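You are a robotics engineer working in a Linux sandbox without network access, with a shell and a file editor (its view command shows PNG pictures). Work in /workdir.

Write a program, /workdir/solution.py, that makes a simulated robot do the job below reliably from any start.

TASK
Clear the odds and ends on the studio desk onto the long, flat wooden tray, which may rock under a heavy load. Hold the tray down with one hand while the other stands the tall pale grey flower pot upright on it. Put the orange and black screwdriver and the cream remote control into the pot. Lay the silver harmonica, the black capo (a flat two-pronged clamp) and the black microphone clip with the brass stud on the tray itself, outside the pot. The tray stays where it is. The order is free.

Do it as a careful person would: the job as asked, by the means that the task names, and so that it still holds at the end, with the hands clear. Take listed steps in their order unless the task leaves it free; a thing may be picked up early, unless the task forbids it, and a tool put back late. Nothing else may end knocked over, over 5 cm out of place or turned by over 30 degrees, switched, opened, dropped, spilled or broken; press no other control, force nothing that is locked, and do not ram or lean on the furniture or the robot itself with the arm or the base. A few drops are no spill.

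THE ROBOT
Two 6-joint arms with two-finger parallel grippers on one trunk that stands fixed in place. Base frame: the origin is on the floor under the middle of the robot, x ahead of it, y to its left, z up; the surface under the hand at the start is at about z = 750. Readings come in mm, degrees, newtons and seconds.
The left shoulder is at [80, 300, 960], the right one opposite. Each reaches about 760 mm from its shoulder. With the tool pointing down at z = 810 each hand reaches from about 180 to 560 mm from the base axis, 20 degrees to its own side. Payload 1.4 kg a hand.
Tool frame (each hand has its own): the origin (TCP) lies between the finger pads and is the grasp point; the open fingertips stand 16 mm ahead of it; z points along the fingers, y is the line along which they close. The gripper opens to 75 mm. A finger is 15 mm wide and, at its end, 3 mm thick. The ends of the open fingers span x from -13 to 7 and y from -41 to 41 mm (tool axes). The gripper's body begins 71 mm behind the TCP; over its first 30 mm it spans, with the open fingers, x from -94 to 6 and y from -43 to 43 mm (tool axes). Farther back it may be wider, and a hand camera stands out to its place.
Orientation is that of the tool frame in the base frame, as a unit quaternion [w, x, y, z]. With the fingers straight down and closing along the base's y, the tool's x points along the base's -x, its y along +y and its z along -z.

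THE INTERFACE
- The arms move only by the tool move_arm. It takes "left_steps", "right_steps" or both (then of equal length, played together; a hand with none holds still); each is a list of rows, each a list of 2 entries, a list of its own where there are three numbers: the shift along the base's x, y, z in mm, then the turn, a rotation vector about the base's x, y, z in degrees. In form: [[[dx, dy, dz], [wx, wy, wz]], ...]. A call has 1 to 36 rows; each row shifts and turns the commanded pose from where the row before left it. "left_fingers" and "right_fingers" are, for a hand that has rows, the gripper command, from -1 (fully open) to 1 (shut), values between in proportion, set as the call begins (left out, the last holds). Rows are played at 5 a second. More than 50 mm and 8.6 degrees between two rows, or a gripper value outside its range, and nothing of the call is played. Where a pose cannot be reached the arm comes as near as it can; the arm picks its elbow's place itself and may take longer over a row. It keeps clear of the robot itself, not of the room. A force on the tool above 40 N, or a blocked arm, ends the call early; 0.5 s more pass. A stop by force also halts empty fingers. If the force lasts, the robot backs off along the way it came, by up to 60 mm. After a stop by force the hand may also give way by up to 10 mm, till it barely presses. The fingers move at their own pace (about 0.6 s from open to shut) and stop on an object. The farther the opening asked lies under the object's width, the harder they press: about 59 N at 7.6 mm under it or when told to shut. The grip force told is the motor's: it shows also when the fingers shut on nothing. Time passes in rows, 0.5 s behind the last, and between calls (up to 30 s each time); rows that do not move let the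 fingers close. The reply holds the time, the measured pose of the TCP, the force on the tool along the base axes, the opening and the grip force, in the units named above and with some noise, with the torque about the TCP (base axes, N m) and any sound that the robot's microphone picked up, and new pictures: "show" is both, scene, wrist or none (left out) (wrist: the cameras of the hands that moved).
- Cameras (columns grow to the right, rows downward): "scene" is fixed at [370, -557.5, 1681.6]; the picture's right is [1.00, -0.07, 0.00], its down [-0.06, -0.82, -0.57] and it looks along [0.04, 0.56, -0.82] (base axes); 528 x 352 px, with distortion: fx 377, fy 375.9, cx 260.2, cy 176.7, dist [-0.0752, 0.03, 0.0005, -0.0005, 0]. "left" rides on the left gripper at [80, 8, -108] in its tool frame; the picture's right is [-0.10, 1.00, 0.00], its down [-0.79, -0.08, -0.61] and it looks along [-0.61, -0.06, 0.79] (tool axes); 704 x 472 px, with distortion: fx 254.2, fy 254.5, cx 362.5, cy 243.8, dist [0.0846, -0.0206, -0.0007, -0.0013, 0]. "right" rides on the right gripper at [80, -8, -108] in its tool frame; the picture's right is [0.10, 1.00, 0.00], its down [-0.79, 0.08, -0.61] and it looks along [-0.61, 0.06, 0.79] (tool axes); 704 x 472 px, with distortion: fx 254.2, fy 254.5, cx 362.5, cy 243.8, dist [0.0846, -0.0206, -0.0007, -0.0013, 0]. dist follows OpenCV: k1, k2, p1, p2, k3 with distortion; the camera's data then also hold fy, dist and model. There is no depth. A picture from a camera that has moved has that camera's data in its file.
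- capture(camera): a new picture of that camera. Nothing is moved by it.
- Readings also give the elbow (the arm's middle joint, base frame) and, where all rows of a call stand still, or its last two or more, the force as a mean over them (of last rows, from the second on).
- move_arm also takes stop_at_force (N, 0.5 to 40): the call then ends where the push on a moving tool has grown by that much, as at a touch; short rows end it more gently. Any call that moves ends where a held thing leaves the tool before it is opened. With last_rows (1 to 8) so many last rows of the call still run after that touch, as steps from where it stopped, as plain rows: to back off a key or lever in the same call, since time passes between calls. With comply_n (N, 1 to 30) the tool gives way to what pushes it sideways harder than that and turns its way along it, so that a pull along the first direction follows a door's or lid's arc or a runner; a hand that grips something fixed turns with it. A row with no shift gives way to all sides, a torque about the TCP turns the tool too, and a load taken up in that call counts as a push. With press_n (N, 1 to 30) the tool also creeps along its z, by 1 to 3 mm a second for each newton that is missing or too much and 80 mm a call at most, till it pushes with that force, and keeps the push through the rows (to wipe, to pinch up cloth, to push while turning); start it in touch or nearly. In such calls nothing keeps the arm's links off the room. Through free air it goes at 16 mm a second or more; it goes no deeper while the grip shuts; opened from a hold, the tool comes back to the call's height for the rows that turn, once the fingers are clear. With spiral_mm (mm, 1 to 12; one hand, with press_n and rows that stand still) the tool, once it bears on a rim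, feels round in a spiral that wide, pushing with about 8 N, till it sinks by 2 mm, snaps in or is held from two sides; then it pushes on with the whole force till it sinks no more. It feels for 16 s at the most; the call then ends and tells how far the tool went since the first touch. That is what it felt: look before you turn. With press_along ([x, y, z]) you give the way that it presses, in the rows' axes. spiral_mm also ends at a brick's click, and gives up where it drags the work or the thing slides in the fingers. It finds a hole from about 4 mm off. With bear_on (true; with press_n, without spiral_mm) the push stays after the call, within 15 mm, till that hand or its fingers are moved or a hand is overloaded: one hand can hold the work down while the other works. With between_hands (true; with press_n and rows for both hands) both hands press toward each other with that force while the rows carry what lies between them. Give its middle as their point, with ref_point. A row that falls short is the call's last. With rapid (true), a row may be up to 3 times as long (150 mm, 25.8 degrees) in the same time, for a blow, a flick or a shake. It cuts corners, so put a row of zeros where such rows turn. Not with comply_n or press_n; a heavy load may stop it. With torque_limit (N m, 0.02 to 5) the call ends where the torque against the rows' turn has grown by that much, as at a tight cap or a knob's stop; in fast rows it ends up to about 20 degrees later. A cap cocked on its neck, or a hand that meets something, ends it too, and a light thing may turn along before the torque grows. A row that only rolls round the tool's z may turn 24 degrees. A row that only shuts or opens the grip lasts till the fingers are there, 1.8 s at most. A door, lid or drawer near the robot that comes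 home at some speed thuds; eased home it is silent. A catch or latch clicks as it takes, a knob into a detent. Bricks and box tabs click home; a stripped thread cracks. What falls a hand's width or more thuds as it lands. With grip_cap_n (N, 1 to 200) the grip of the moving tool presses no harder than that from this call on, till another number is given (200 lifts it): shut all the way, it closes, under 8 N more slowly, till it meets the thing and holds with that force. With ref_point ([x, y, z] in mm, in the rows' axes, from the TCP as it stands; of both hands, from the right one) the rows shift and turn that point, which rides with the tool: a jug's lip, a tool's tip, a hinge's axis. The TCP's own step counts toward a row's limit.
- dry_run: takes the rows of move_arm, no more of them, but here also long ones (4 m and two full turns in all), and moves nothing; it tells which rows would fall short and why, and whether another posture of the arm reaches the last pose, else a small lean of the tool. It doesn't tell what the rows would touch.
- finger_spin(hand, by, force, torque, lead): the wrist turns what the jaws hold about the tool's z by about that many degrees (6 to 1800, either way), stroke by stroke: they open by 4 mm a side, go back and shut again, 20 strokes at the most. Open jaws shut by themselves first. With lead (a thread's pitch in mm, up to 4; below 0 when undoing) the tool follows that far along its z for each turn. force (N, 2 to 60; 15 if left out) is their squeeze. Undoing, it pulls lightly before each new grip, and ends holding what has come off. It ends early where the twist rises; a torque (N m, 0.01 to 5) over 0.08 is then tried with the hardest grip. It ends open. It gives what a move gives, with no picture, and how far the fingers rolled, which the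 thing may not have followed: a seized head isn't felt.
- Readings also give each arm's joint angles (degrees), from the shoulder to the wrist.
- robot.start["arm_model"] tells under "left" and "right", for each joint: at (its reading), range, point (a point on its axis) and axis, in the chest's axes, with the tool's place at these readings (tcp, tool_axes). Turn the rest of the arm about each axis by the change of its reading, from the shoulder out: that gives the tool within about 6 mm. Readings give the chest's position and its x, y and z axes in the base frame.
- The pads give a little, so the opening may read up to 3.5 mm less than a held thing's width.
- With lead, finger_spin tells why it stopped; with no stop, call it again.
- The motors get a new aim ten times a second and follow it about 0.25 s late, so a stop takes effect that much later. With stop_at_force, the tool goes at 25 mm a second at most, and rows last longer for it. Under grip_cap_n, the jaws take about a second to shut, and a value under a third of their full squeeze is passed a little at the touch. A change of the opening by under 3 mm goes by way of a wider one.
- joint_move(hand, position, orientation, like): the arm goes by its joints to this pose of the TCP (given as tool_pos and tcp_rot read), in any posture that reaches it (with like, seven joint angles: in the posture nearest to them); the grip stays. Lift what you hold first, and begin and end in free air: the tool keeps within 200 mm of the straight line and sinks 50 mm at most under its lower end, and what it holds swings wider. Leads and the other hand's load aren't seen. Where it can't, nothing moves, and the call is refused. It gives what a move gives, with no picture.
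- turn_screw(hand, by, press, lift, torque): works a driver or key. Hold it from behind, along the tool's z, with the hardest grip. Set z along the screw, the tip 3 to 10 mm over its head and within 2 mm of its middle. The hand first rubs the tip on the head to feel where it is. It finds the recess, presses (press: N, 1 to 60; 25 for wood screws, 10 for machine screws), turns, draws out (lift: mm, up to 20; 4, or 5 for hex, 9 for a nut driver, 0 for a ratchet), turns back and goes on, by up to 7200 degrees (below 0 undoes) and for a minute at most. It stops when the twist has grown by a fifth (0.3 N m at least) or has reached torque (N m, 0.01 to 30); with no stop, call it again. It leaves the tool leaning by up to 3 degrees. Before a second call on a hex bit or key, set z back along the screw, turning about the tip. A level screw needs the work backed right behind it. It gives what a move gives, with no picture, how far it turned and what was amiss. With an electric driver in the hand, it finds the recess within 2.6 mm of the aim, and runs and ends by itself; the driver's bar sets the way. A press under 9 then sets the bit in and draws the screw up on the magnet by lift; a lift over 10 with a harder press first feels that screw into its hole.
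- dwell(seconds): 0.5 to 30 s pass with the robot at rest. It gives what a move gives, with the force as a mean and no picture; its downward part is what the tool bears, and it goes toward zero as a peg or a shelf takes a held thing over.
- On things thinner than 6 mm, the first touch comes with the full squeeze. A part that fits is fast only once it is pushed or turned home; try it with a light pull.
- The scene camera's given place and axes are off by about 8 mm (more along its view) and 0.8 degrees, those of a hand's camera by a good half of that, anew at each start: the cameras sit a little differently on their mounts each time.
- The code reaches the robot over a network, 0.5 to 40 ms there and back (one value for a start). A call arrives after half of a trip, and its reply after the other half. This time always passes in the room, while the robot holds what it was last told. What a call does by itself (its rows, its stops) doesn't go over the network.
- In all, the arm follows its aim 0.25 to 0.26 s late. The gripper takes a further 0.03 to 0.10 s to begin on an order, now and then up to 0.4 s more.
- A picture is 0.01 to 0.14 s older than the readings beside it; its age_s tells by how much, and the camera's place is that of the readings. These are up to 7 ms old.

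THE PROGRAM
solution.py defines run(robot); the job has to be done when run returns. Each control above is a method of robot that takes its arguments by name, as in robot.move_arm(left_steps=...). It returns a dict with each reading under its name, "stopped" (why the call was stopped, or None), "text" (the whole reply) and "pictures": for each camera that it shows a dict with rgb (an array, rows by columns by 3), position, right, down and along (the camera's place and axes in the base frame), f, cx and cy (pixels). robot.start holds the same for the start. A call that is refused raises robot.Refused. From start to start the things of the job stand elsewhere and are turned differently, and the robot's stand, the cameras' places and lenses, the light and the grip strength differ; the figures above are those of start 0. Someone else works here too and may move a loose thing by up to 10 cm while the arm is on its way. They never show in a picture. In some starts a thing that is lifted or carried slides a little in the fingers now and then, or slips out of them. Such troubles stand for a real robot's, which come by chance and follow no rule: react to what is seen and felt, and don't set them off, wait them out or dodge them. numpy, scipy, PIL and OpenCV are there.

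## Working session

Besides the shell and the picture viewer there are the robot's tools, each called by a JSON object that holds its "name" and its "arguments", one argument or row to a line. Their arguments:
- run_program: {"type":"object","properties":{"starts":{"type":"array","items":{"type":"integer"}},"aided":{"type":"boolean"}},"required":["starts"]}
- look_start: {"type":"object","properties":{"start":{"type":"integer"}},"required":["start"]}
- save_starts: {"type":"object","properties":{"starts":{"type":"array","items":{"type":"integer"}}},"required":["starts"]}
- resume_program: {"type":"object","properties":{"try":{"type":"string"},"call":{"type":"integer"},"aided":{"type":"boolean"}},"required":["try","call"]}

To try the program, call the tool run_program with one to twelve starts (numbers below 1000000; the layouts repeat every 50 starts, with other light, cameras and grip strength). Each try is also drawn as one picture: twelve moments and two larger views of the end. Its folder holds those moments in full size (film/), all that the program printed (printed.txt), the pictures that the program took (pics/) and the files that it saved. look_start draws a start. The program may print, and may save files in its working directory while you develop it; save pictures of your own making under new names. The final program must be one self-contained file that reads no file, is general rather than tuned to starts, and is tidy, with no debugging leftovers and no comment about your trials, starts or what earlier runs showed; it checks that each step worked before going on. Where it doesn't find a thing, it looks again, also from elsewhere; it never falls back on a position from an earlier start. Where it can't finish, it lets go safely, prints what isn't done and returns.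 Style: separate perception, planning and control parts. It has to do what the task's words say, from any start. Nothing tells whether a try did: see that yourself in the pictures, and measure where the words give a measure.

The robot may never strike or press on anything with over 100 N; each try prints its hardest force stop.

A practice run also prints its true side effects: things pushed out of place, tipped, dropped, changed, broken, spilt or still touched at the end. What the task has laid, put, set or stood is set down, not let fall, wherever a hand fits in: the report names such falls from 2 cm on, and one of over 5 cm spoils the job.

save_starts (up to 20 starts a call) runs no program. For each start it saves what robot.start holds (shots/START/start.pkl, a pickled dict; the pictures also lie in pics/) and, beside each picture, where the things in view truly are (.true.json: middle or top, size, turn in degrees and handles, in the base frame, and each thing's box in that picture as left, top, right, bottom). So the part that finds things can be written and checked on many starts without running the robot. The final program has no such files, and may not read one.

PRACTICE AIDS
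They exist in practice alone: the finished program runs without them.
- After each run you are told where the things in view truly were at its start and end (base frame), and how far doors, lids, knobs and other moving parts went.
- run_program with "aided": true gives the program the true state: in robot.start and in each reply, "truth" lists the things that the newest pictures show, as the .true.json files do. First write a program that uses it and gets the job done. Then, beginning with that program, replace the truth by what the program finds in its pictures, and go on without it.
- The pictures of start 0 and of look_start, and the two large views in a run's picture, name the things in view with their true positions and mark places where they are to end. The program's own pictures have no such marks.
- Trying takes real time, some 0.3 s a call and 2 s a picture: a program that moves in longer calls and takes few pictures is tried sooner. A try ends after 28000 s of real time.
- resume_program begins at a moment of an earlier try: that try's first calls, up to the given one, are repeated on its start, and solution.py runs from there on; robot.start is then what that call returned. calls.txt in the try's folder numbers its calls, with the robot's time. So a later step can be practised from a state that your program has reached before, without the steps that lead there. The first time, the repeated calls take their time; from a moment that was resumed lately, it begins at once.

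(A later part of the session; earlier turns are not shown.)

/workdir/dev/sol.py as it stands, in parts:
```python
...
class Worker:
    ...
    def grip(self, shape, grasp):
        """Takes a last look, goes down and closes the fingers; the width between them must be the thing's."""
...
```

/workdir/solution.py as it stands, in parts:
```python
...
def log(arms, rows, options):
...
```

```bash
cd /workdir && cat src/a_base.py src/a_shapes.py; cat dev/dbg.txt
```

```text
"""Clear the studio desk onto the wooden tray.

The file has five parts: the shapes of the robot and the things, calibration,
perception, planning and control.  Lengths are in mm and angles in degrees.
"""
import itertools
from dataclasses import dataclass, field, replace
from functools import cache

import cv2
import numpy as np
from scipy import ndimage
from scipy.optimize import least_squares
from scipy.sparse import coo_matrix
from scipy.sparse.csgraph import connected_components, dijkstra
from scipy.spatial import ConvexHull
from scipy.spatial.transform import Rotation

# =============================================================================
# Geometry
# =============================================================================

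HANDS = ("left", "right")
OTHER = {"left": "right", "right": "left"}
SIDE = {"left": 1, "right": -1}
UP = np.array([0.0, 0.0, 1.0])
TOOL_DOWN = np.diag([-1.0, 1.0, -1.0])
DESK_Z = 750.0
FULL_OPENING = 75.0


class Trouble(Exception):
    """A step did not work."""


def turn(vector):
    """Rotation matrix (or matrices) of a rotation vector."""
    return Rotation.from_rotvec(np.radians(vector)).as_matrix()


def turn_vector(matrix):
    return np.degrees(Rotation.from_matrix(matrix).as_rotvec())


def unit(vector):
    return vector / np.maximum(np.linalg.norm(vector, axis=-1, keepdims=True), 1e-9)


def lattice(*axes):
    """All combinations of the given values, one per row."""
    return np.stack(np.meshgrid(*axes, indexing="ij"), -1).reshape(-1, len(axes)).astype(float)


class Pose:
    """A position p with an orientation R."""

    def __init__(self, p=(0, 0, 0), R=np.eye(3)):
        self.p, self.R = np.array(p, float), np.array(R, float)

    def __matmul__(self, other):
        return Pose(self.p + self.R @ other.p, self.R @ other.R)

    def inverse(self):
        return Pose(-self.R.T @ self.p, self.R.T)

    def apply(self, points):
        return np.asarray(points, float) @ self.R.T + self.p

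    def local(self, points):
        return (np.asarray(points, float) - self.p) @ self.R

    def shifted(self, shift):
        return Pose(self.p + shift, self.R)

    def toward(self, other, share):
        spin = turn_vector(other.R @ self.R.T)
        return Pose(self.p + share * (other.p - self.p), turn(share * spin) @ self.R)

    def gap(self, other):
        """Distance and angle to another pose."""
        return np.linalg.norm(other.p - self.p), np.linalg.norm(turn_vector(other.R @ self.R.T))

    @property
    def yaw(self):
        return np.degrees(np.arctan2(self.R[1, 0], self.R[0, 0]))

    @property
    def tilt(self):
        return np.degrees(np.arctan2(np.hypot(*self.R[:2, 2]), self.R[2, 2]))


def flat_pose(x, y, z, yaw):
    return Pose((x, y, z), turn(yaw * UP))


def tool_pose(p, yaw=0.0, lean_x=0.0, lean_y=0.0):
    """The tool pointing down, turned by yaw, then leant about the base's x and y."""
    return Pose(p, turn([lean_x, lean_y, 0]) @ turn(yaw * UP) @ TOOL_DOWN)


class Chain:
    """Kinematics of one arm, for many postures at once."""

    JOINTS = [0, 1, 3, 4, 5, 6]

    def __init__(self, start, hand):
        model = start["arm_model"][hand]
        chest = Pose(start["chest position"], np.transpose(start["chest axes"]))
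        self.home = np.array(model["at"])[self.JOINTS]
        self.limits = np.array(model["range"])[self.JOINTS]
        self.points = chest.apply(np.array(model["point"])[self.JOINTS])
        self.axes = unit(np.array(model["axis"])[self.JOINTS] @ chest.R.T)
        self.tool = chest @ Pose(model["tcp"], turn(turn_vector(np.transpose(model["tool_axes"]))))

    def forward(self, angles):
        """Tool positions and orientations, and each joint's point and axis."""
        angles = np.atleast_2d(angles)
        R = np.tile(np.eye(3), (len(angles), 1, 1))
        shift = np.zeros((len(angles), 3))
        points, axes = [], []
        for point, axis, change in zip(self.points, self.axes, (angles - self.home).T):
            points.append(R @ point + shift)
            axes.append(R @ axis)
            R = R @ turn(change[:, None] * axis)
            shift = points[-1] - R @ point
        return R @ self.tool.p + shift, R @ self.tool.R, np.stack(points, 1), np.stack(axes, 1)

    def pose(self, angles):
        p, R, _, _ = self.forward(angles)
        return Pose(p[0], R[0])

    def solve(self, poses, margin=0.0, offsets=0.0):
        """Joint angles for tool poses, and whether each is reached with a margin to the joints' limits."""
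        p, R = np.array([pose.p for pose in poses]), np.array([pose.R for pose in poses])
        angles = np.tile(self.home, (len(p), 1))
        low, high = self.limits[:, 0] + offsets + margin, self.limits[:, 1] + offsets - margin
        for _ in range(16):
            at, facing, points, axes = self.forward(angles)
            error = np.hstack([p - at, 200 * np.radians(turn_vector(R @ facing.transpose(0, 2, 1)))])
            J = np.concatenate([np.cross(axes, at[:, None] - points), 200 * axes], 2)
            step = np.degrees(np.linalg.solve(J @ J.transpose(0, 2, 1) + 60 * np.eye(6),
                                              J @ error[..., None]))[..., 0]
            step /= np.maximum(1, np.abs(step).max(1, keepdims=True) / 25)
            angles = np.clip(angles + step, low, high)
        return angles, np.linalg.norm(error, axis=1) < 1


def read_pose(reply, hand):
    w, x, y, z = reply[hand + "_tcp_rot"]
    return Pose(reply[hand + "_tool_pos"], Rotation.from_quat([x, y, z, w]).as_matrix())


def read_angles(reply, hand):
    return np.array(reply[hand + "_joint angles"])[Chain.JOINTS]


class View:
    """A picture of a hand camera, with the readings that came with it.

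    Its tone holds each pixel's lightness, warmth and redness, as logarithms.
    """

    def __init__(self, reply, hand):
        picture = reply["pictures"][hand]
        self.hand = hand
        self.rgb = np.ascontiguousarray(picture["rgb"], np.uint8)
        self.lens = np.array([[picture["f"], 0, picture["cx"]],
                              [0, picture.get("fy", picture["f"]), picture["cy"]], [0, 0, 1.0]])
        self.dist = np.array(picture.get("dist", np.zeros(5)), float)
        self.angles = read_angles(reply, hand)
        self.reading = read_pose(reply, hand)
        self.opening = reply[hand + "_width"]
        red, green, blue = cv2.split(np.log(cv2.GaussianBlur(self.rgb.astype(np.float32), (0, 0), 0.7) + 8))
        self.tone = cv2.merge([(red + green + blue) / 3, red - blue, red + blue - 2 * green])
        self.camera = None      # true pose: x to the right, y down, z along the view
        self.clear = None       # pixels that the gripper does not cover
        self.features = None    # spots that other views may show too
        self.colours = None     # for each named colour, how sure (0 to 255) each pixel is to have it
        self.of_desk = None     # clear pixels that show the desk or what lies on it

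    def colour(self, name, pixels):
        return sample(self.colours[name], pixels) / np.float32(255)

    def project(self, points, camera=None):
        """Pixels of points; far outside the picture for points out of view."""
        q = (camera or self.camera).local(points)
        x, y = np.moveaxis(q[..., :2] / np.maximum(q[..., 2:], 1e-3), -1, 0)
        k1, k2, p1, p2, k3 = self.dist
        r2 = np.minimum(x * x + y * y, 3.0)
        gain = 1 + r2 * (k1 + r2 * (k2 + r2 * k3))
        bent = np.stack([x * gain + 2 * p1 * x * y + p2 * (r2 + 2 * x * x),
                         y * gain + 2 * p2 * x * y + p1 * (r2 + 2 * y * y)], -1)
        pixels = bent * np.diag(self.lens)[:2] + self.lens[:2, 2]
        pixels[(r2 >= 3.0) | (q[..., 2] < 1)] = -999
        return pixels

    def bearings(self, pixels):
        """Unit rays of pixels in the camera's axes."""
        flat = cv2.undistortPointsIter(np.reshape(pixels, (-1, 1, 2)).astype(float), self.lens,
                                       self.dist, None, None, (3, 30, 1e-6)).reshape(-1, 2)
        return unit(np.c_[flat, np.ones(len(flat))])

    def on_level(self, pixels, z):
        """Where the rays of pixels meet a level plane."""
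        rays = self.bearings(pixels) @ self.camera.R.T
        return self.camera.p + rays * (z - self.camera.p[2]) / np.minimum(rays[:, 2:], -0.05)


def sample(image, pixels):
    """Values of an image at any array of pixels; zero outside it."""
    flat = pixels.reshape(-1, 2).astype(np.float32)
    padded = np.vstack([flat, np.zeros((-len(flat) % 1024, 2), np.float32)]).reshape(-1, 1024, 2)
    values = cv2.remap(image, padded, None, cv2.INTER_LINEAR)
    return values.reshape((-1,) + image.shape[2:])[:len(flat)].reshape(pixels.shape[:-1] + image.shape[2:])


class Grid:
    """Square cells over a part of the desk: rows along x, columns along y."""

    def __init__(self, low, high, cell):
        self.low, self.cell = np.array(low, float), cell
        self.xy = np.stack(np.meshgrid(np.arange(low[0], high[0], cell), np.arange(low[1], high[1], cell),
                                       indexing="ij"), -1).astype(float)
        self.shape = self.xy.shape[:2]

    def points(self, z):
        return np.dstack([self.xy, np.broadcast_to(z, self.shape)])

    def lookup(self, values, points):
        cells = np.rint((points[..., :2] - self.low) / self.cell).astype(int)
        return values[np.clip(cells[..., 0], 0, self.shape[0] - 1), np.clip(cells[..., 1], 0, self.shape[1] - 1)]


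WORK_AREA = ((240, -640), (780, 640))
REACH_AREA = ((240, -590), (780, 560))


def interpolate(waypoints, step, turn_step):
    """Poses along straight lines through the waypoints, the first one included."""
    path = [waypoints[0]]
    for a, b in zip(waypoints, waypoints[1:]):
        distance, angle = a.gap(b)
        count = int(max(distance / step, angle / turn_step)) + 1
        path += [a.toward(b, (i + 1) / count) for i in range(count)]
    return path


# =============================================================================
# The things: convex coloured parts in a frame on the surface that they lie on
# =============================================================================

def block(xs, ys, zs):
    return lattice(xs, ys, zs)


def ring(radius, z, count=48):
    angles = np.arange(count) * 2 * np.pi / count
    return np.c_[radius * np.cos(angles), radius * np.sin(angles), np.full(count, z)]


def rod(a, b, radius, end_radius=None):
    tip_over = Rotation.align_vectors([np.subtract(b, a)], [UP])[0]
    return np.vstack([tip_over.apply(ring(radius, 0, 12)) + a, tip_over.apply(ring(end_radius or radius, 0, 12)) + b])


def trough(x, radius, half_length):
    """The slats of a round trough that lies along y, open at the top."""
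    rim = [(x + r * np.sin(a), radius - r * np.cos(a)) for a in np.radians(np.linspace(-135, 135, 10))
           for r in (radius + 0.7, radius - 2.5)]
    return [np.array([(u, y, z) for u, z in rim[i:i + 4] for y in (-half_length, half_length)])
            for i in range(0, len(rim) - 2, 2)]


@dataclass(eq=False)
class Grip:
    """A place where a thing can be pinched."""
    at: tuple               # the point between the pads
    across: float           # direction in which the fingers close
    width: float
    openings: tuple         # the most forgiving one first
    bite: tuple             # how far the fingertips must, and should, reach past that point
    most_roll: int = 0      # how far the line between the fingertips may slope
    cost: float = 0.0
    lean: float = 0.0       # how far the pinched faces lean in the direction in which the fingers close


@dataclass(eq=False)
class Shape:
    name: str
    parts: list             # colour and corner points of each
    grips: list = field(default_factory=list)

    def __post_init__(self):
        self.points = np.vstack([points for _, points in self.parts])
        self.height = self.points[:, 2].max()
        self.radius = np.hypot(*self.points[:, :2].T).max()
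        self.outline = self.points[ConvexHull(self.points[:, :2]).vertices] * [1, 1, 0]
        self.faces = [np.unique(ConvexHull(points).equations.round(4), axis=0) for _, points in self.parts]


TRAY_BED, TRAY_STRIP = 8.0, 14.0
BED_LOW, BED_HIGH = np.array([-220, -53]), np.array([220, 75])
TRAY = Shape("tray", [("tray", block([-220, 220], [-75, 75], [0, TRAY_BED])),
                      ("tray", block([-220, 220], [-75, -53], [0, TRAY_STRIP]))])

POT_HEIGHT, POT_WALL, POT_FLOOR = 185.0, 6.0, 9.0
POT_LEVELS, POT_RADII = [0, 25, 100, POT_HEIGHT], [52, 62, 67, 73]
POT = Shape("flower pot", [("pale", np.vstack([ring(r, z, 20) for r, z in zip(POT_RADII, POT_LEVELS)]))],
            [Grip(turn(bearing * UP) @ (68.5, 0, POT_HEIGHT - 24), bearing, 7, (40,), (10, 10), lean=4)
             for bearing in range(0, 360, 20)])
# The space over the pot that the screwdriver's handle may stand in.
POT_CROWN = Shape("crown", [("orange", np.vstack([ring(75, POT_HEIGHT, 12), ring(90, POT_HEIGHT + 55, 12)]))])

SCREWDRIVER = Shape("screwdriver",
                    [("silver", rod((0, 0, 15), (50, 0, 14.5), 3)),
                     ("silver", rod((50, 0, 14.5), (100, 0, 14), 3)),
                     ("orange", np.vstack([rod((-103, 0, 16), (-98, 0, 16), 8, 15),
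                                           rod((-98, 0, 16), (-88, 0, 16), 15, 16.5)])),
                     ("orange", rod((-24, 0, 15), (-1, 0, 15), 14.5)),
                     ("black", np.vstack([rod((-88, 0, 16), (-55, 0, 16), 16.5),
                                          rod((-55, 0, 16), (-25, 0, 15), 16.5, 13.5)]))],
                    [Grip((-68, 0, 16), 90, 32, (54, 46, 40), (5, 12), 25),
                     Grip((-42, 0, 15.5), 90, 30, (50, 39), (5, 12), 25),
                     Grip((-14, 0, 15), 90, 28, (48, 37), (5, 12), 25)])

REMOTE = Shape("remote control", [("cream", block([-55, 0, 55], [-17, 17], [1, 10]))],
               [Grip((x, 0, 5.5), 90, 33.5, (54, 48, 43), (4, 5.5)) for x in (-40, 40, 0)])

HARMONICA = Shape("harmonica", [("silver", np.vstack([block([-51, 0, 51], [-14, 14], [6, 15]),
                                                      block([-49, 49], [-11, 11], [1, 20])]))],
                  [Grip((x, 0, 10.5), 90, 27, (48, 42, 37), (3, 8), 10, abs(x) / 15) for x in (0, -15, 15, -30, 30)])

CLIP = Shape("microphone clip",
             [("brass", rod((10, 0, 11.5), (26, 0, 11.5), 7))] + [("black", slat) for slat in trough(-8.5, 17, 27.5)],
             [Grip((0, 0, 15), 0, 51, (70, 63), (3, 9), 15),
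              Grip((6, 0, 15), 90, 55, (73, 66), (3, 10), 15, 1.0),
              Grip((-23, 0, 15), 90, 55, (73, 66), (3, 10), 15, 2.5),
              Grip((-8.5, -19, 17), 0, 34, (52, 45), (5, 10), 20, 2.0),
              Grip((-8.5, 19, 17), 0, 34, (52, 45), (5, 10), 20, 2.0)])

CAPO = Shape("capo",
             [("black", block([-34.8, -25], [-22.5, 26], [3, 10])),
              ("black", block([-25, 36.3], [10, 26], [2, 11])),
              ("black", flat_pose(-30, -7, 0, -14).apply(block([0, 62], [-4, 4], [3, 10]))),
              ("silver", rod((-30, -7, 11), (-30, -7, 12), 6.5))],
             [Grip((-2, -18, 6), 0, 65.5, (75,), (4, 6), 5, 0.5),
              Grip((-3, 4, 6), 90, 44, (62, 56), (3, 6), 5),
              Grip((14, 18, 6), 90, 16, (30,), (3, 6), 10, 1.0),
              Grip((8, -16.5, 6), 76, 8, (24,), (0.5, 6), 20, 3.0)])

FOR_TRAY, FOR_POT = (HARMONICA, CLIP, CAPO), (REMOTE, SCREWDRIVER)

import pickle, time, traceback
np.set_printoptions(precision=1, suppress=True, linewidth=200)
LOG, NOTES, TRUTH, ERRS = [], [], {}, []
TN = {"tray": "keyboard tray", "screwdriver": "cross screwdriver"}
def note(*a):
    NOTES.append(" ".join(str(x) for x in a))
def log(arms, rows, options):
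    L = arms.reply
    if not LOG:
        TRUTH.update({t["name"]: dict(t, n=0) for t in arms.robot.start.get("truth", [])})
    LOG.append(L)
    ERRS.append({h: arms.calibration.arms[h].errors.copy() for h in HANDS})
    if L.get("pictures"):
        TRUTH.update({t["name"]: dict(t, n=len(LOG)) for t in L.get("truth", [])})
    for h in rows:
        P = arms.pose(h)
        note(f"  #{len(LOG)} t{L['time_s']:.0f} {h[0]} n{len(rows[h])}", {k[-7:]: np.round(np.array(v, float), 2).tolist() for k, v in options.items()} or "", P.p, "F", L.get(h + "_mean force") or L[h + "_ft_force"], "w", L[h + "_width"], L[h + "_grasp_force"], "pic" if L.get("pictures") else "", (L["stopped"] or "")[:110], *[f"{k}={v}" for k, v in L.items() if "sound" in k or "heard" in k or "pressing" in k])
def true_of(scene, shape):
    t, y = TRUTH.get(TN.get(shape.name, shape.name)), TRUTH.get("keyboard tray")
    if not t:
        return None, None
    M = scene.tray @ flat_pose(*y["centre"][:2], 750, y["yaw"]).inverse()
    return M @ flat_pose(*t["centre"][:2], t["foot_top_z"][0], t["yaw"] + 90 * (shape.name == REMOTE.name)), t
def seen(scene, shape, pose, match):
    P, t = true_of(scene, shape)
    note("   seen", shape.name, pose.p, round(pose.yaw), f"q{match:.2f}", *(["off", pose.p - P.p, round((pose.yaw - P.yaw + 90) % 180 - 90), "tilt", t["tilt"], "@", t["n"]] if P else []))
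def planned(w, shape, plan):
    if not plan:
        return note("PLAN", shape.name, "none")
    c, g, d = plan
    P, E = g.pose(w.scene.poses[shape]), d.release @ g.on_thing.inverse()
    note(f"PLAN {shape.name} c{c:.1f} {g.hand} grip{shape.grips.index(g.grip)} op{g.opening:.0f}", P.p, "z", P.R[:, 2].round(2).tolist(), "->", w.scene.tray.local(E.p).round(), d.release.p, d.release.R[:, 2].round(2).tolist())
def peek(w):
    if not TRUTH:
        return
    shape, g = w.load.shape, w.load.grasp
    w.arms.view(g.hand)
    P, t = true_of(w.scene, shape)
    E = w.arms.pose(g.hand) @ g.on_thing.inverse()
    note("   peek true-model", np.r_[P.p[:2], t["centre"][2]] - E.apply(shape.height / 2 * UP), "yaw", round((P.yaw - E.yaw + 90) % 180 - 90), "tilt", t["tilt"], round(np.degrees(np.arccos(E.R[2, 2]))), "foot", t["foot_top_z"][0], round(E.apply(shape.points)[:, 2].min()), "@", t["n"])
def dump(robot, w):
    note(traceback.format_exc()[-1500:], "cpu", round(time.process_time()))
    open("notes.txt", "w").write("\n".join(NOTES) + "\n")
    sc = w.scene
    extra = dict(mounts={h: (a.finger_mount.p, a.finger_mount.R) for h, a in w.calibration.arms.items()}, errs=ERRS)
    if sc:
        extra.update(tray=(sc.tray.p, sc.tray.R), edge=(sc.front_edge.p, sc.front_edge.R), desk=sc.palette.desk, gear=sc.gear_distances()[0].astype(np.float32), lead=sc.gear_distances()[1].astype(np.float32))
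    pickle.dump(dict(log=[robot.start] + LOG, **extra), open("log.pkl", "wb"))

_work = Worker.work
def work(self):
    try:
        _work(self)
    finally:
        dump(self.arms.robot, self)
Worker.work = work
```

```bash
cd /workdir && ls runs | tail -40 | tr '\n' ' '; echo; cat > dev/rest.py <<'E'
import re,glob,sys
import numpy as np
res={}
for d in sorted(glob.glob('runs/0[12]*')):
    if int(d[5:8])<18: continue
    try: L=open(d+'/notes.txt').read().split('\n')
    except: continue
    plan=None; last=None
    for i,l in enumerate(L):
        l=re.sub(' +',' ',l.strip()).replace('[ ','[')
        m=re.match(r'PLAN (\w+).*? (left|right) grip.*-> \[.*?\] \[(.*?)\]',l)
        if m: plan=(m[1],m[2][0],float(m[3].split()[2])); held=False; continue
        m=re.match(r'#(\d+) t\d+ (\w) n\d+ (\{.*?\})? ?\[(.*?)\] F \[(.*?)\] w (\S+) (\S+)',l)
        if m and plan and m[2]==plan[1]:
            g=float(m[7])
            if held and g<15 and m[3] and 'fingers' in m[3]:
                res.setdefault(plan[0],[]).append((round(last-plan[2],1),d[5:])); plan=None; continue
            held=g>15; last=float(m[4].split()[2])
for k,v in res.items():
    v.sort(); print(k,[x[0] for x in v],v[-3:])
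E
python dev/rest.py
```

```text
015_start11 015_start7 015_start8 016_start12 016_start21 016_start29 016_start33 017_start12 018_start12 018_start13 018_start14 018_start33 019_start15 019_start16 019_start17 019_start18 020_start19 020_start20 020_start22 020_start23 021_start23 021_start24 021_start25 021_start26 022_start27 022_start28 022_start30 022_start31 023_start27 023_start32 023_start34 023_start35 024_start50 024_start51 024_start52 024_start53 025_start54 025_start55 025_start56 025_start57 
harmonica [-2.5, -1.8, -1.5, -1.3, -1.3, -1.0, -1.0, -0.9, -0.9, -0.9, -0.8, -0.8, -0.7, -0.6, -0.6, -0.2, -0.2, -0.2, -0.1, -0.1, 0.0, 0.1, 0.2, 0.2, 0.4, 0.5, 0.7, 0.9, 1.0, 1.1, 1.3, 2.1, 178.9] [(1.3, '021_start23'), (2.1, '022_start28'), (178.9, '024_start52')]
microphone [-4.2, -3.3, -3.2, -3.1, -2.6, -2.3, -2.3, -2.2, -2.2, -2.1, -2.0, -1.8, -1.7, -1.5, -1.5, -1.4, -1.1, -0.8, -0.7, -0.7, -0.4, -0.4, 0.0, 0.3, 0.5, 0.8, 0.8, 1.1, 1.2, 1.6, 1.6, 6.4] [(1.6, '018_start12'), (1.6, '025_start55'), (6.4, '023_start32')]
capo [-0.5, -0.5, -0.2, 0.2, 0.4, 0.4, 0.4, 0.8, 0.8, 0.9, 1.0, 1.0, 1.4, 1.5, 2.2, 2.6, 2.6, 2.8, 3.3, 3.6, 3.7, 3.7, 3.9, 4.1, 4.2, 4.3, 4.3, 4.4, 4.7, 6.1, 7.0, 7.7, 9.0] [(7.0, '021_start23'), (7.7, '019_start18'), (9.0, '022_start30')]
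flower [-1.9, -0.6, -0.6, -0.5, 0.0, 0.1, 0.4, 0.4, 0.5, 0.7, 1.3, 1.4, 1.8, 2.1, 2.2, 2.8, 2.9, 3.1, 3.3, 3.4, 3.5, 3.5, 3.9, 5.3, 5.6, 6.5, 6.5, 8.1, 8.2, 8.5, 10.2, 11.7, 14.8, 34.4, 35.7] [(14.8, '025_start54'), (34.4, '019_start15'), (35.7, '022_start28')]
remote [-4.1, -3.7, -2.7, -2.4, -2.1, -1.0, -0.7, -0.7, -0.7, -0.6, -0.5, -0.5, -0.5, -0.4, -0.4, -0.3, -0.2, -0.1, -0.1, 0.0, 0.0, 0.1, 0.1, 0.2, 0.2, 0.9, 0.9, 0.9, 1.0, 1.0, 1.0, 3.5, 78.9, 79.9] [(3.5, '020_start23'), (78.9, '019_start18'), (79.9, '022_start27')]
screwdriver [-11.5, -11.3, -9.8, -1.5, -1.4, -1.2, -1.1, -1.0, -0.5, -0.4, -0.1, 0.5, 0.6, 1.2, 1.5, 1.6, 2.0, 2.0, 4.9, 11.9, 11.9, 12.3, 14.1, 21.7, 22.4, 22.9, 24.4, 24.6, 27.5, 27.6, 28.2, 30.0, 30.6, 31.3] [(30.0, '025_start57'), (30.6, '021_start23'), (31.3, '022_start28')]
```

```bash
cd /workdir && grep -n "PLAN flower" runs/025*54*/notes.txt | head; awk '/PLAN flower/{c++} c==1' runs/025*54*/notes.txt | grep -v "  err" | cut -c1-170 | head -60
```

```text
154:PLAN flower pot c2.0 right grip7 op40 [606.4 -89.9 917.3] z [0.45, 0.46, -0.76] -> [30. 26.  8.] [453.2  20.6 925. ] [0.27, 0.59, -0.76]
253:PLAN flower pot c1.2 right grip9 op40 [457.7 -17.5 937.4] z [0.01, 0.48, -0.88] -> [30. 26.  8.] [451.2  -0.3 926.2] [0.07, 0.34, -0.94]
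PLAN flower pot c2.0 right grip7 op40 [606.4 -89.9 917.3] z [0.45, 0.46, -0.76] -> [30. 26.  8.] [453.2  20.6 925. ] [0.27, 0.59, -0.76]
  #66 t165 l n26  [281.2 291.8 962.3] F [2.7, -1.5, 0.2] w 75.1 0.0  
  #67 t167 r n5 {'fingers': -0.07} [ 270.1 -299.5  965.2] F [-0.45, 0.47, -0.8] w 39.7 0.1  
  #68 t172 r n21  [606.5 -85.9 974. ] F [-7.66, -2.88, -2.3] w 39.7 0.0 pic 
  #69 t173 l n1  [281.  292.  962.2] F [2.96, -0.99, 0.83] w 75.1 0.1 pic 
   seen flower pot [ 666.2 -129.2  749.5] 0 q0.79 off [ 4.  -0.3 -0.5] -89 tilt 0 @ 69
  #70 t177 l n5 {'fingers': 0.57} [281.  291.6 962.2] F [2.04, -0.02, 0.23] w 16.3 0.1  
  #71 t181 l n18  [551.7 166.5 830.1] F [-11.0, 3.1, 0.6] w 16.3 0.1  
  #72 t183 l n6  [552.  166.7 789.2] F [-0.3, 0.9, 2.4] w 16.3 0.0  
  #73 t184 l n5  [550.7 169.  776.4] F [1.9, -0.1, 2.8] w 16.3 0.0  
  #74 t185 l n2  [550.6 168.6 776. ] F [-1.6, 1.1, 4.4] w 16.3 0.0  
  #75 t187 l n5 {'press_n': 6.0, 's_along': [0.0, 0.0, -1.0], 'bear_on': 1.0} [551.9 168.1 775.8] F [-2.61, 0.86, 6.25] w 16.3 0.1   left_still pressing with=6
  #76 t188 r n3  [605.6 -88.4 950.6] F [10.39, 3.64, 2.35] w 39.7 0.1 pic  left_still pressing with=6
   seen flower pot [ 669.2 -132.9  750.2] 0 q0.71 off [ 7.  -3.9  0.2] -89 tilt 0 @ 76
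  #77 t190 r n2  [611.1 -92.5 943.8] F [12.4, 4.5, 2.7] w 39.7 0.1   left_still pressing with=6
  #78 t191 r n3  [611.2 -93.7 928.8] F [8.7, 3.1, 1.1] w 39.7 0.1   left_still pressing with=6
  #79 t192 r n4  [612.8 -93.1 916.7] F [0.6, 0.7, -0.8] w 39.7 0.1   left_still pressing with=6
  #80 t194 r n5 {'fingers': 1.0} [611.2 -91.9 916.8] F [3.1, 1.52, 0.54] w 8.5 54.1   left_still pressing with=6
  #81 t196 r n5  [613.2 -93.3 919.8] F [5.8, 1.7, -5.5] w 8.5 53.9   left_still pressing with=6
  #82 t198 r n7  [609.7 -90.2 965.4] F [-12.2, -4.1, -10.3] w 8.5 54.1   left_still pressing with=6
  #83 t199 r n1  [609.7 -90.2 965.6] F [-9.25, -3.3, -9.58] w 8.5 53.6 pic  left_still pressing with=6
   peek true-model [-7.4 -3.2 -1.4] yaw 86 tilt 1 1 foot 796.0 798 @ 83
  #84 t204 r n22  [451.5  21.8 952.8] F [7.7, 3.9, -4.9] w 8.5 54.4   left_still pressing with=6
  #85 t205 r n3  [455.1  21.7 945.5] F [7.6, 5.2, -4.4] w 8.5 54.3   left_still pressing with=6
  #86 t210 r n21  [452.7  22.3 939.9] F [2.7, 0.5, 8.2] w 8.5 54.5   left_still pressing with=6
  #87 t211 r n1  [453.   22.2 939.8] F [-3.65, -2.43, 4.24] w 8.7 54.3 pic  left_still pressing with=6
   peek true-model [-6.6 -5.3 -0.5] yaw 85 tilt 2 2 foot 769.0 772 @ 87
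  #88 t213 r n5 {'fingers': 0.04} [453.2  18.7 923.2] F [-0.79, -0.82, 1.48] w 35.7 0.3   left_still pressing with=6
  #89 t214 r n6  [452.6  17.6 976.9] F [-1.4, -1.5, -4.8] w 35.6 0.0   left_still pressing with=6
  #90 t219 r n19  [ 279.3 -288.3  963.7] F [4.1, 1.3, 0.8] w 35.6 0.0   left_still pressing with=6
  #91 t221 r n5 {'fingers': -1.0} [ 279.3 -288.5  963.7] F [2.92, 0.44, 1.1] w 74.8 0.1   left_still pressing with=6
  #92 t223 l n7  [549.3 169.1 803.6] F [-0.5, 0.3, -3.0] w 16.3 0.1  
  #93 t224 l n4  [554.1 167.8 829.3] F [7.1, -1.3, -1.5] w 16.3 0.1  
  #94 t230 l n23  [ 503.6   40.3 1000. ] F [-8.6, 3.0, -2.5] w 16.3 0.0  
  #95 t232 l n5 {'fingers': -1.0} [ 503.7   40.8 1000.4] F [-0.59, 0.49, -0.21] w 74.9 0.1  
  #96 t233 l n1  [ 503.7   40.8 1000.4] F [-0.56, 0.45, -0.16] w 74.9 0.0 pic 
  #97 t234 r n1  [ 278.8 -288.6  963.5] F [2.53, 0.2, 0.85] w 74.8 0.1 pic 
   seen flower pot [517.4   8.1 768.3] 0 q0.88 off [-1.7 10.  15.3] 82 tilt 9 @ 97
search flower pot
  #98 t240 l n18  [279.4 288.4 959.3] F [4.7, -2.2, 1.3] w 74.9 0.1  
  #99 t241 l n1  [279.3 288.8 959.2] F [3.55, -1.08, 1.53] w 74.9 0.1 pic 
  #100 t242 r n1  [ 278.5 -288.6  963.3] F [2.22, 0.1, 0.58] w 74.8 0.0 pic 
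   seen flower pot [527.4  -7.3 756.5] 0 q0.35 off [ 8.3 -5.4  3.5] 82 tilt 9 @ 100
  #101 t243 l n1  [279.2 288.8 959.2] F [3.2, -1.04, 0.88] w 74.9 0.1 pic 
  #102 t245 r n1  [ 278.4 -288.6  963.3] F [2.23, 0.2, 0.6] w 74.8 0.1 pic 
  #103 t246 l n3  [369.3 289.7 974.1] F [-5.31, -0.55, -2.73] w 74.9 0.0 pic 
  #103 t246 r n3  [ 370.4 -289.9  973.8] F [-5.29, 0.22, -2.83] w 74.8 0.2 pic 
  #104 t249 l n8  [440.8 300.7 985.2] F [-6.97, -0.97, -2.73] w 74.9 0.1 pic 
  #104 t249 r n5  [ 389.  -129.1  985.4] F [-4.13, -2.37, -2.73] w 74.8 0.0 pic 
  #105 t251 l n8  [531.8 269.7 991.4] F [-3.38, 0.63, -1.02] w 74.9 0.0 pic 
  #105 t251 r n7  [ 471.3 -141.3  989.2] F [-7.04, -1.65, -3.18] w 74.8 0.0 pic 
  #106 t254 l n5  [517.8 129.2 989.2] F [-5.71, 2.31, -2.54] w 74.9 0.0 pic 
  #106 t254 r n11  [ 519.2 -130.4  991.5] F [-4.82, -2.44, -1.8] w 74.8 0.1 pic 
  #107 t258 l n11  [471.1 141.6 988.4] F [5.63, -2.0, 1.59] w 74.9 0.2 pic 
  #107 t258 r n5  [ 529.7 -270.   990.8] F [-5.42, -0.04, -2.48] w 74.8 0.0 pic 
  #108 t260 l n8  [389.4 130.7 985.1] F [7.67, -3.37, 2.57] w 74.9 0.1 pic 
  #108 t260 r n8  [ 440.3 -299.9  983.5] F [2.54, 0.67, 0.54] w 74.8 0.1 pic 
  #109 t263 l n6  [281.4 289.8 961.1] F [3.21, -0.89, 0.68] w 74.9 0.1 pic 
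  #109 t263 r n9  [ 280.7 -290.6  961.3] F [3.03, 0.27, 1.14] w 74.8 0.1 pic 
   seen flower pot [517.   11.  767.9] 0 q0.63 off [-2.1 12.9 14.9] 82 tilt 9 @ 109
```

```bash
cd /workdir && for d in runs/02[2-5]*; do grep -h -A1 "follow" $d/notes.txt | awk -v d=${d#runs/} '/follow/{if(p)print d,p; p=$0; next} /seen/{print d,p,"| SEEN"; p=""; next} {if(p)print d,p; p=""}'; done | sed 's/  */ /g; s/_start/\//; s/follow //' | awk '{printf "%s; ", $0} END{print ""}' | cut -c1-5000
```

```text
022/27 flower pot 13 q0.49/0.48; 022/27 harmonica 32 q0.29/0.25; 022/27 flower pot 2 q0.41/0.49; 022/27 harmonica 33 q0.29/0.25; 022/27 flower pot 2 q0.41/0.48; 022/27 harmonica 14 q0.31/0.25; 022/27 harmonica 15 q0.41/0.36; 022/27 flower pot 22 q0.38/0.38; 022/28 flower pot 2 q0.31/0.33; 022/28 flower pot 2 q0.30/0.33; 022/28 flower pot 7 q0.47/0.49 | SEEN; 022/28 flower pot 3 q0.46/0.52 | SEEN; 023/27 flower pot 209 q0.06/0.23; 023/32 flower pot 23 q0.07/0.08 | SEEN; 023/34 screwdriver 3 q0.41/0.34; 023/34 flower pot 3 q0.44/0.44; 024/51 flower pot 131 q0.09/0.13; 024/53 screwdriver 2 q0.50/0.41; 024/53 flower pot 12 q0.36/0.34; 024/53 flower pot 21 q0.17/0.18; 025/54 flower pot 17 q0.46/0.42; 025/54 flower pot 17 q0.46/0.42; 025/54 flower pot 28 q0.45/0.46 | SEEN; 025/55 flower pot 186 q0.06/0.16; 025/56 flower pot 193 q0.12/0.18; 025/57 flower pot 188 q0.07/0.23; 
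```

```bash
cd /workdir && cat dev/lib.py; cat dev/w7.py; sed -n 1,120p src/b_calib.py | grep -n "def \|class "
```

```text
import glob,pickle,sys,time
import numpy as np, cv2
np.set_printoptions(precision=2,suppress=True,linewidth=200)
sys.path.insert(0,'/workdir'); sys.path.insert(0,'/workdir/dev')
src=''.join(open(f).read() for f in sorted(glob.glob('/workdir/src/*.py')))
import os
if not os.path.exists('/workdir/dev/sol.py') or open('/workdir/dev/sol.py').read()!=src: open('/workdir/dev/sol.py','w').write(src)
from sol import *
import sol
from cam import mont
def drawbox(im,v,t,col=(0,255,0)):
    P0=flat_pose(*t['centre'],t['yaw']);h=np.array(t['size'])/2
    for ax in range(3):
        for a in (-1,1):
            for b in (-1,1):
                P=np.zeros((40,3));P[:,ax]=np.linspace(-1,1,40);P[:,(ax+1)%3]=a;P[:,(ax+2)%3]=b
                uv=v.project(P0.apply(P*h)); uv=uv[uv[:,0]>-900]
                if len(uv)>1: cv2.polylines(im,[np.int32(uv*16)],False,col,1,cv2.LINE_AA,4)
def loadlog(run):
    D=pickle.load(open(glob.glob('/workdir/runs/'+run+'*')[0]+'/log.pkl','rb'))
    return D['log'] if isinstance(D,dict) else [r for t,r in D]
def truthof(run):
    import re,json
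    s=int(re.search(r'start(\d+)',glob.glob('/workdir/runs/'+run+'*')[0]).group(1))%50; T={}
    for c in ['scene','left','right']:
        for t in json.load(open(f'/workdir/shots/{s}/pics/000_{c}.true.json'))['things']: T[t['name']]=t
    return T
def loadcal(run):
    return pickle.load(open(glob.glob('/workdir/runs/'+run+'*')[0]+'/cal.pkl','rb'))
def truepose(T,name,tray):
    t=T['keyboard tray'];M=tray@flat_pose(*t['centre'][:2],750,t['yaw']).inverse();t=T[name]
    return M@flat_pose(*t['centre'][:2],t['foot_top_z'][0],t['yaw'])
def orthoim(v,P,z,hx,hy,res=.25):
    g=Grid((-hx,-hy),(hx,hy),res); im=sample(v.rgb,v.project(P.apply(g.points(z)))).transpose(1,0,2)[::-1].copy()
    im=np.uint8(255*(im/255.)**.7)
    for x in range(-100,101,10):
        for y in range(-100,101,10): cv2.circle(im,(int((x+hx)/res),int((hy-y)/res)),2 if x==0 or y==0 else 1,(0,255,0),-1)
    return im
TN={TRAY:'keyboard tray',POT:'flower pot',SCREWDRIVER:'cross screwdriver',REMOTE:'remote control',HARMONICA:'harmonica',CLIP:'microphone clip',CAPO:'capo'}
def tpose(T,sh,tray):
    return truepose(T,TN[sh],tray)@flat_pose(0,0,0,90*(sh is REMOTE))
sol.note=lambda *a:print(*a)
sol.seen=lambda sc,sh,P,q:None
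def slim(sc):
    for v in sc.survey+sc.close_ups: v.colours=None
    return sc
class Run:
    def __init__(s,run):
        s.dir=sorted(glob.glob('/workdir/runs/'+run+'*'))[0];D=s.D=pickle.load(open(s.dir+'/log.pkl','rb'));s.L=D['log'];s.cal=Calibration(s.L[0])
        for h in HANDS: s.cal.arms[h].finger_mount=Pose(*D['mounts'][h])
        sc=s.sc=Scene.__new__(Scene);sc.calibration=s.cal;sc.tray=Pose(*D['tray']);sc.front_edge=Pose(*D['edge']);sc.palette=Palette.__new__(Palette);sc.palette.desk=D['desk']
        sc.grid=Grid(*WORK_AREA,2);sc.gear=D['gear'],D['lead'];sc.poses={};sc.lost=set();sc.in_pot=set();sc.sightings=[]
    def at(s,n):
        for h in HANDS: s.cal.arms[h].errors=s.D['errs'][min(max(n,8),len(s.D['errs'])-1)][h]
    def view(s,n,h=None):
        s.at(n);v=s.cal.view(s.L[n],h or [k for k in s.L[n]['pictures'] if k!='scene'][0]);s.sc.prepare([v]);return v
    def tool(s,n,h):
        s.at(n);return s.cal.arms[h].true_pose(read_pose(s.L[n],h),read_angles(s.L[n],h))
    def truth(s,n):
        T={}
        for r in s.L[:n+1]:
            if r.get('pictures'): T.update({t['name']:t for t in r.get('truth',[])})
        return T
    def true(s,n,sh): return tpose(s.truth(n),sh,s.sc.tray)
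def outline(im,v,sh,P,col=(0,255,0),k=1,o=(0,0)):
    for _,pts in sh.parts:
        uv=v.project(P.apply(pts));uv=(uv[uv[:,0]>-900]-o+.5)*k-.5
        if len(uv)>2: cv2.polylines(im,[cv2.convexHull(np.int32(uv*16))],True,col,1,cv2.LINE_AA,4)
def crop(v,p,half=60,k=4,g=.55):
    c=np.int32(v.project(np.array([p],float))[0]);o=np.clip(c-half,0,np.array([704,472])-2*half)
    im=cv2.resize(v.rgb[o[1]:o[1]+2*half,o[0]:o[0]+2*half],None,fx=k,fy=k,interpolation=cv2.INTER_CUBIC)
    return np.uint8(255*(im/255.)**g),o
"""run:name:call ... : refit from the truth and draw"""
from w4 import *
ims=[];cacheR={}
for a in sys.argv[1:]:
    run,name,*calls=a.split(':');R=Run(run);sh=N[name]
    for c in calls:
        h={'l':'left','r':'right'}.get(c[-1]);n=int(c.rstrip('lr'))
        R.sc.poses={POT:Pose(R.true(n,POT).p)};v=R.view(n,h);T=R.true(n,sh)
        P,q=max((fit_thing(sh,T@flat_pose(0,0,0,f),[v]) for f in (0,180)),key=lambda x:x[1])
        ims+=panel(R,n,v.hand,sh,P,round(float(q),2),run)
mont(ims,4,'a',1)
19:def nominal_mount(hand):
26:def nudged(pose, change):
30:def outline_pixels(view, camera, points, tangents):
37:def finger_outline(view):
48:def fit_mount(views):
54:    def contrast(shifts):
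67:        def misfit(x):
75:def uncovered_pixels(view, mount):
91:class ArmModel:
99:    def __init__(self, start, hand):
105:    def mount(self):
108:    def bending(self, angles):
117:    def true_pose(self, reading, angles, play=0.0):
```

```bash
cd /workdir && cat > dev/mv.py <<'E'
import glob,pickle,numpy as np,os
for d in sorted(glob.glob('runs/0[12]*')):
    if int(d[5:8])<18 or not os.path.exists(d+'/log.pkl'): continue
    L=pickle.load(open(d+'/log.pkl','rb'))['log']; last={}
    for n,r in enumerate(L):
        if not r.get('pictures'): continue
        for t in r.get('truth',[]):
            c=np.array(t['centre']);k=t['name']
            if k in last:
                n0,c0=last[k]
                if np.linalg.norm(c-c0)>15:
                    touched=any(L[i][h+'_grasp_force']>15 and np.linalg.norm(np.array(L[i][h+'_tool_pos'])-c0)<(125 if 'pot' in k or 'screw' in k else 60) for i in range(n0,n+1) for h in('left','right'))
                    if not touched:
                        hold=[h[0] for h in('left','right') if any(L[i][h+'_grasp_force']>15 for i in range(n0,n+1))]
                        print(d[5:],k[:10],n0,n,c0.round(),(c-c0).round(),hold)
            last[k]=n,c
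E
python dev/mv.py
```

```text
019_start17 remote con 110 112 [ 335. -377.  755.] [ 3. 70.  0.] []
019_start18 flower pot 2 3 [ 570. -170.  843.] [-28.  11.   0.] []
020_start19 flower pot 4 5 [ 570. -170.  843.] [-25. -18.   0.] []
021_start23 flower pot 3 4 [ 620. -120.  843.] [-30.   4.   0.] []
021_start25 remote con 113 116 [ 335. -391.  791.] [103. 296. 236.] ['r']
022_start30 flower pot 3 4 [ 620. -170.  843.] [-24.  18.   0.] []
022_start31 remote con 122 125 [ 4.930e+02 -1.000e+00  1.032e+03] [  -1.   -3. -190.] ['r']
022_start31 remote con 125 130 [492.  -4. 842.] [  5.  -2. -24.] ['r']
023_start27 flower pot 3 4 [ 620. -220.  843.] [-26. -16.   0.] []
023_start32 remote con 101 103 [ 376. -356.  755.] [ 22. -21.   0.] []
023_start35 flower pot 2 3 [ 570. -170.  843.] [-29.  10.   0.] []
024_start52 boom micro 1 7 [ 360. -472. 1114.] [-37.   5.  -1.] []
024_start52 cross scre 63 64 [530. 150. 765.] [-14.  47.   0.] []
024_start52 remote con 129 132 [ 452.   10. 1026.] [   1.   -2. -187.] ['r']
024_start52 remote con 132 138 [453.   8. 839.] [  4.   0. -20.] ['r']
025_start54 microphone 69 76 [497. 152. 773.] [  8. -71.   0.] []
025_start56 remote con 113 116 [ 383. -369.  792.] [107. 279. 234.] ['r']
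025_start57 flower pot 3 4 [ 619. -233.  843.] [-10.  28.   0.] []
```

```bash
cd /workdir && grep -E "PLAN|pot place|TROUBLE" runs/025*54*/notes.txt | cut -c1-150; grep -h PLAN runs/02*/notes.txt | grep -E "harm|micro|capo" | sed 's/.*-> \[ *//; s/\..*//' | sort -n | uniq -c | tr '\n' ' ' | sed 's/  */ /g'
```

```text
   pot place 30.0 42 [2, 10, 3]
   pot place 10.0 36 [2, 11, 3]
   pot place 60.0 57 [2, 14, 3]
   pot place 85.0 73 [2, 25, 3]
   pot place 110.0 83 [2, 36, 3]
   pot place 135.0 61 [2, 37, 4]
   pot place -50.0 41 [2, 15, 3]
   pot place -110.0 26 [2, 29, None]
PLAN harmonica c4.2 left grip0 op48 [446.7 288.3 768.8] z [-0.0, -0.09, -1.0] -> [-180.   11.    8.] [508.3 214.  776.8] [-0.0, -0.09, -1.0]
PLAN microphone clip c5.3 left grip1 op73 [548.4 289.5 771.3] z [0.0, 0.0, -1.0] -> [-110.   -1.    8.] [495.1 137.5 779.3] [0.0, 0.0, -1.0]
PLAN capo c8.5 left grip0 op75 [593.2  -4.7 766. ] z [0.64, -0.01, -0.77] -> [160.  -1.   8.] [ 466.9 -123.9  774. ] [0.64, -0.01, -0.77]
   pot place 30.0 36 [2, 10, 3]
   pot place 10.0 36 [2, 11, 3]
   pot place 60.0 6 []
   pot place 85.0 -19 []
   pot place 110.0 -44 []
   pot place 135.0 -54 []
   pot place -50.0 -20 []
   pot place -110.0 -56 []
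PLAN flower pot c2.0 right grip7 op40 [606.4 -89.9 917.3] z [0.45, 0.46, -0.76] -> [30. 26.  8.] [453.2  20.6 925. ] [0.27, 0.59, -0.76]
TROUBLE the flower pot is not to be seen wholly on the tray
   pot place 30.0 -5 []
   pot place 10.0 -24 []
   pot place 60.0 5 []
   pot place 85.0 -20 []
   pot place 110.0 -45 []
   pot place 135.0 -53 []
   pot place -50.0 -49 []
   pot place -110.0 -25 []
PLAN flower pot c1.2 right grip9 op40 [457.7 -17.5 937.4] z [0.01, 0.48, -0.88] -> [30. 26.  8.] [451.2  -0.3 926.2] [0.07, 0.34, -0.94]
PLAN remote control c14.8 right grip0 op54 [ 439.2 -221.6  765.9] z [0.01, -0.17, -0.98] -> [ 32.  56. 116.] [549.9   1.1 911. ] [0.87, 0.0, -0.5]
PLAN screwdriver c5.6 left grip1 op50 [623.9 186.2 772.7] z [0.25, -0.19, -0.95] -> [ 28.  52. 131.] [539.9   1.1 930.1] [0.87, 0.0, -0.5]
 40 -180 1 -120 23 -110 1 -40 1 -30 1 PLAN harmonica none 1 150 23 160 
```

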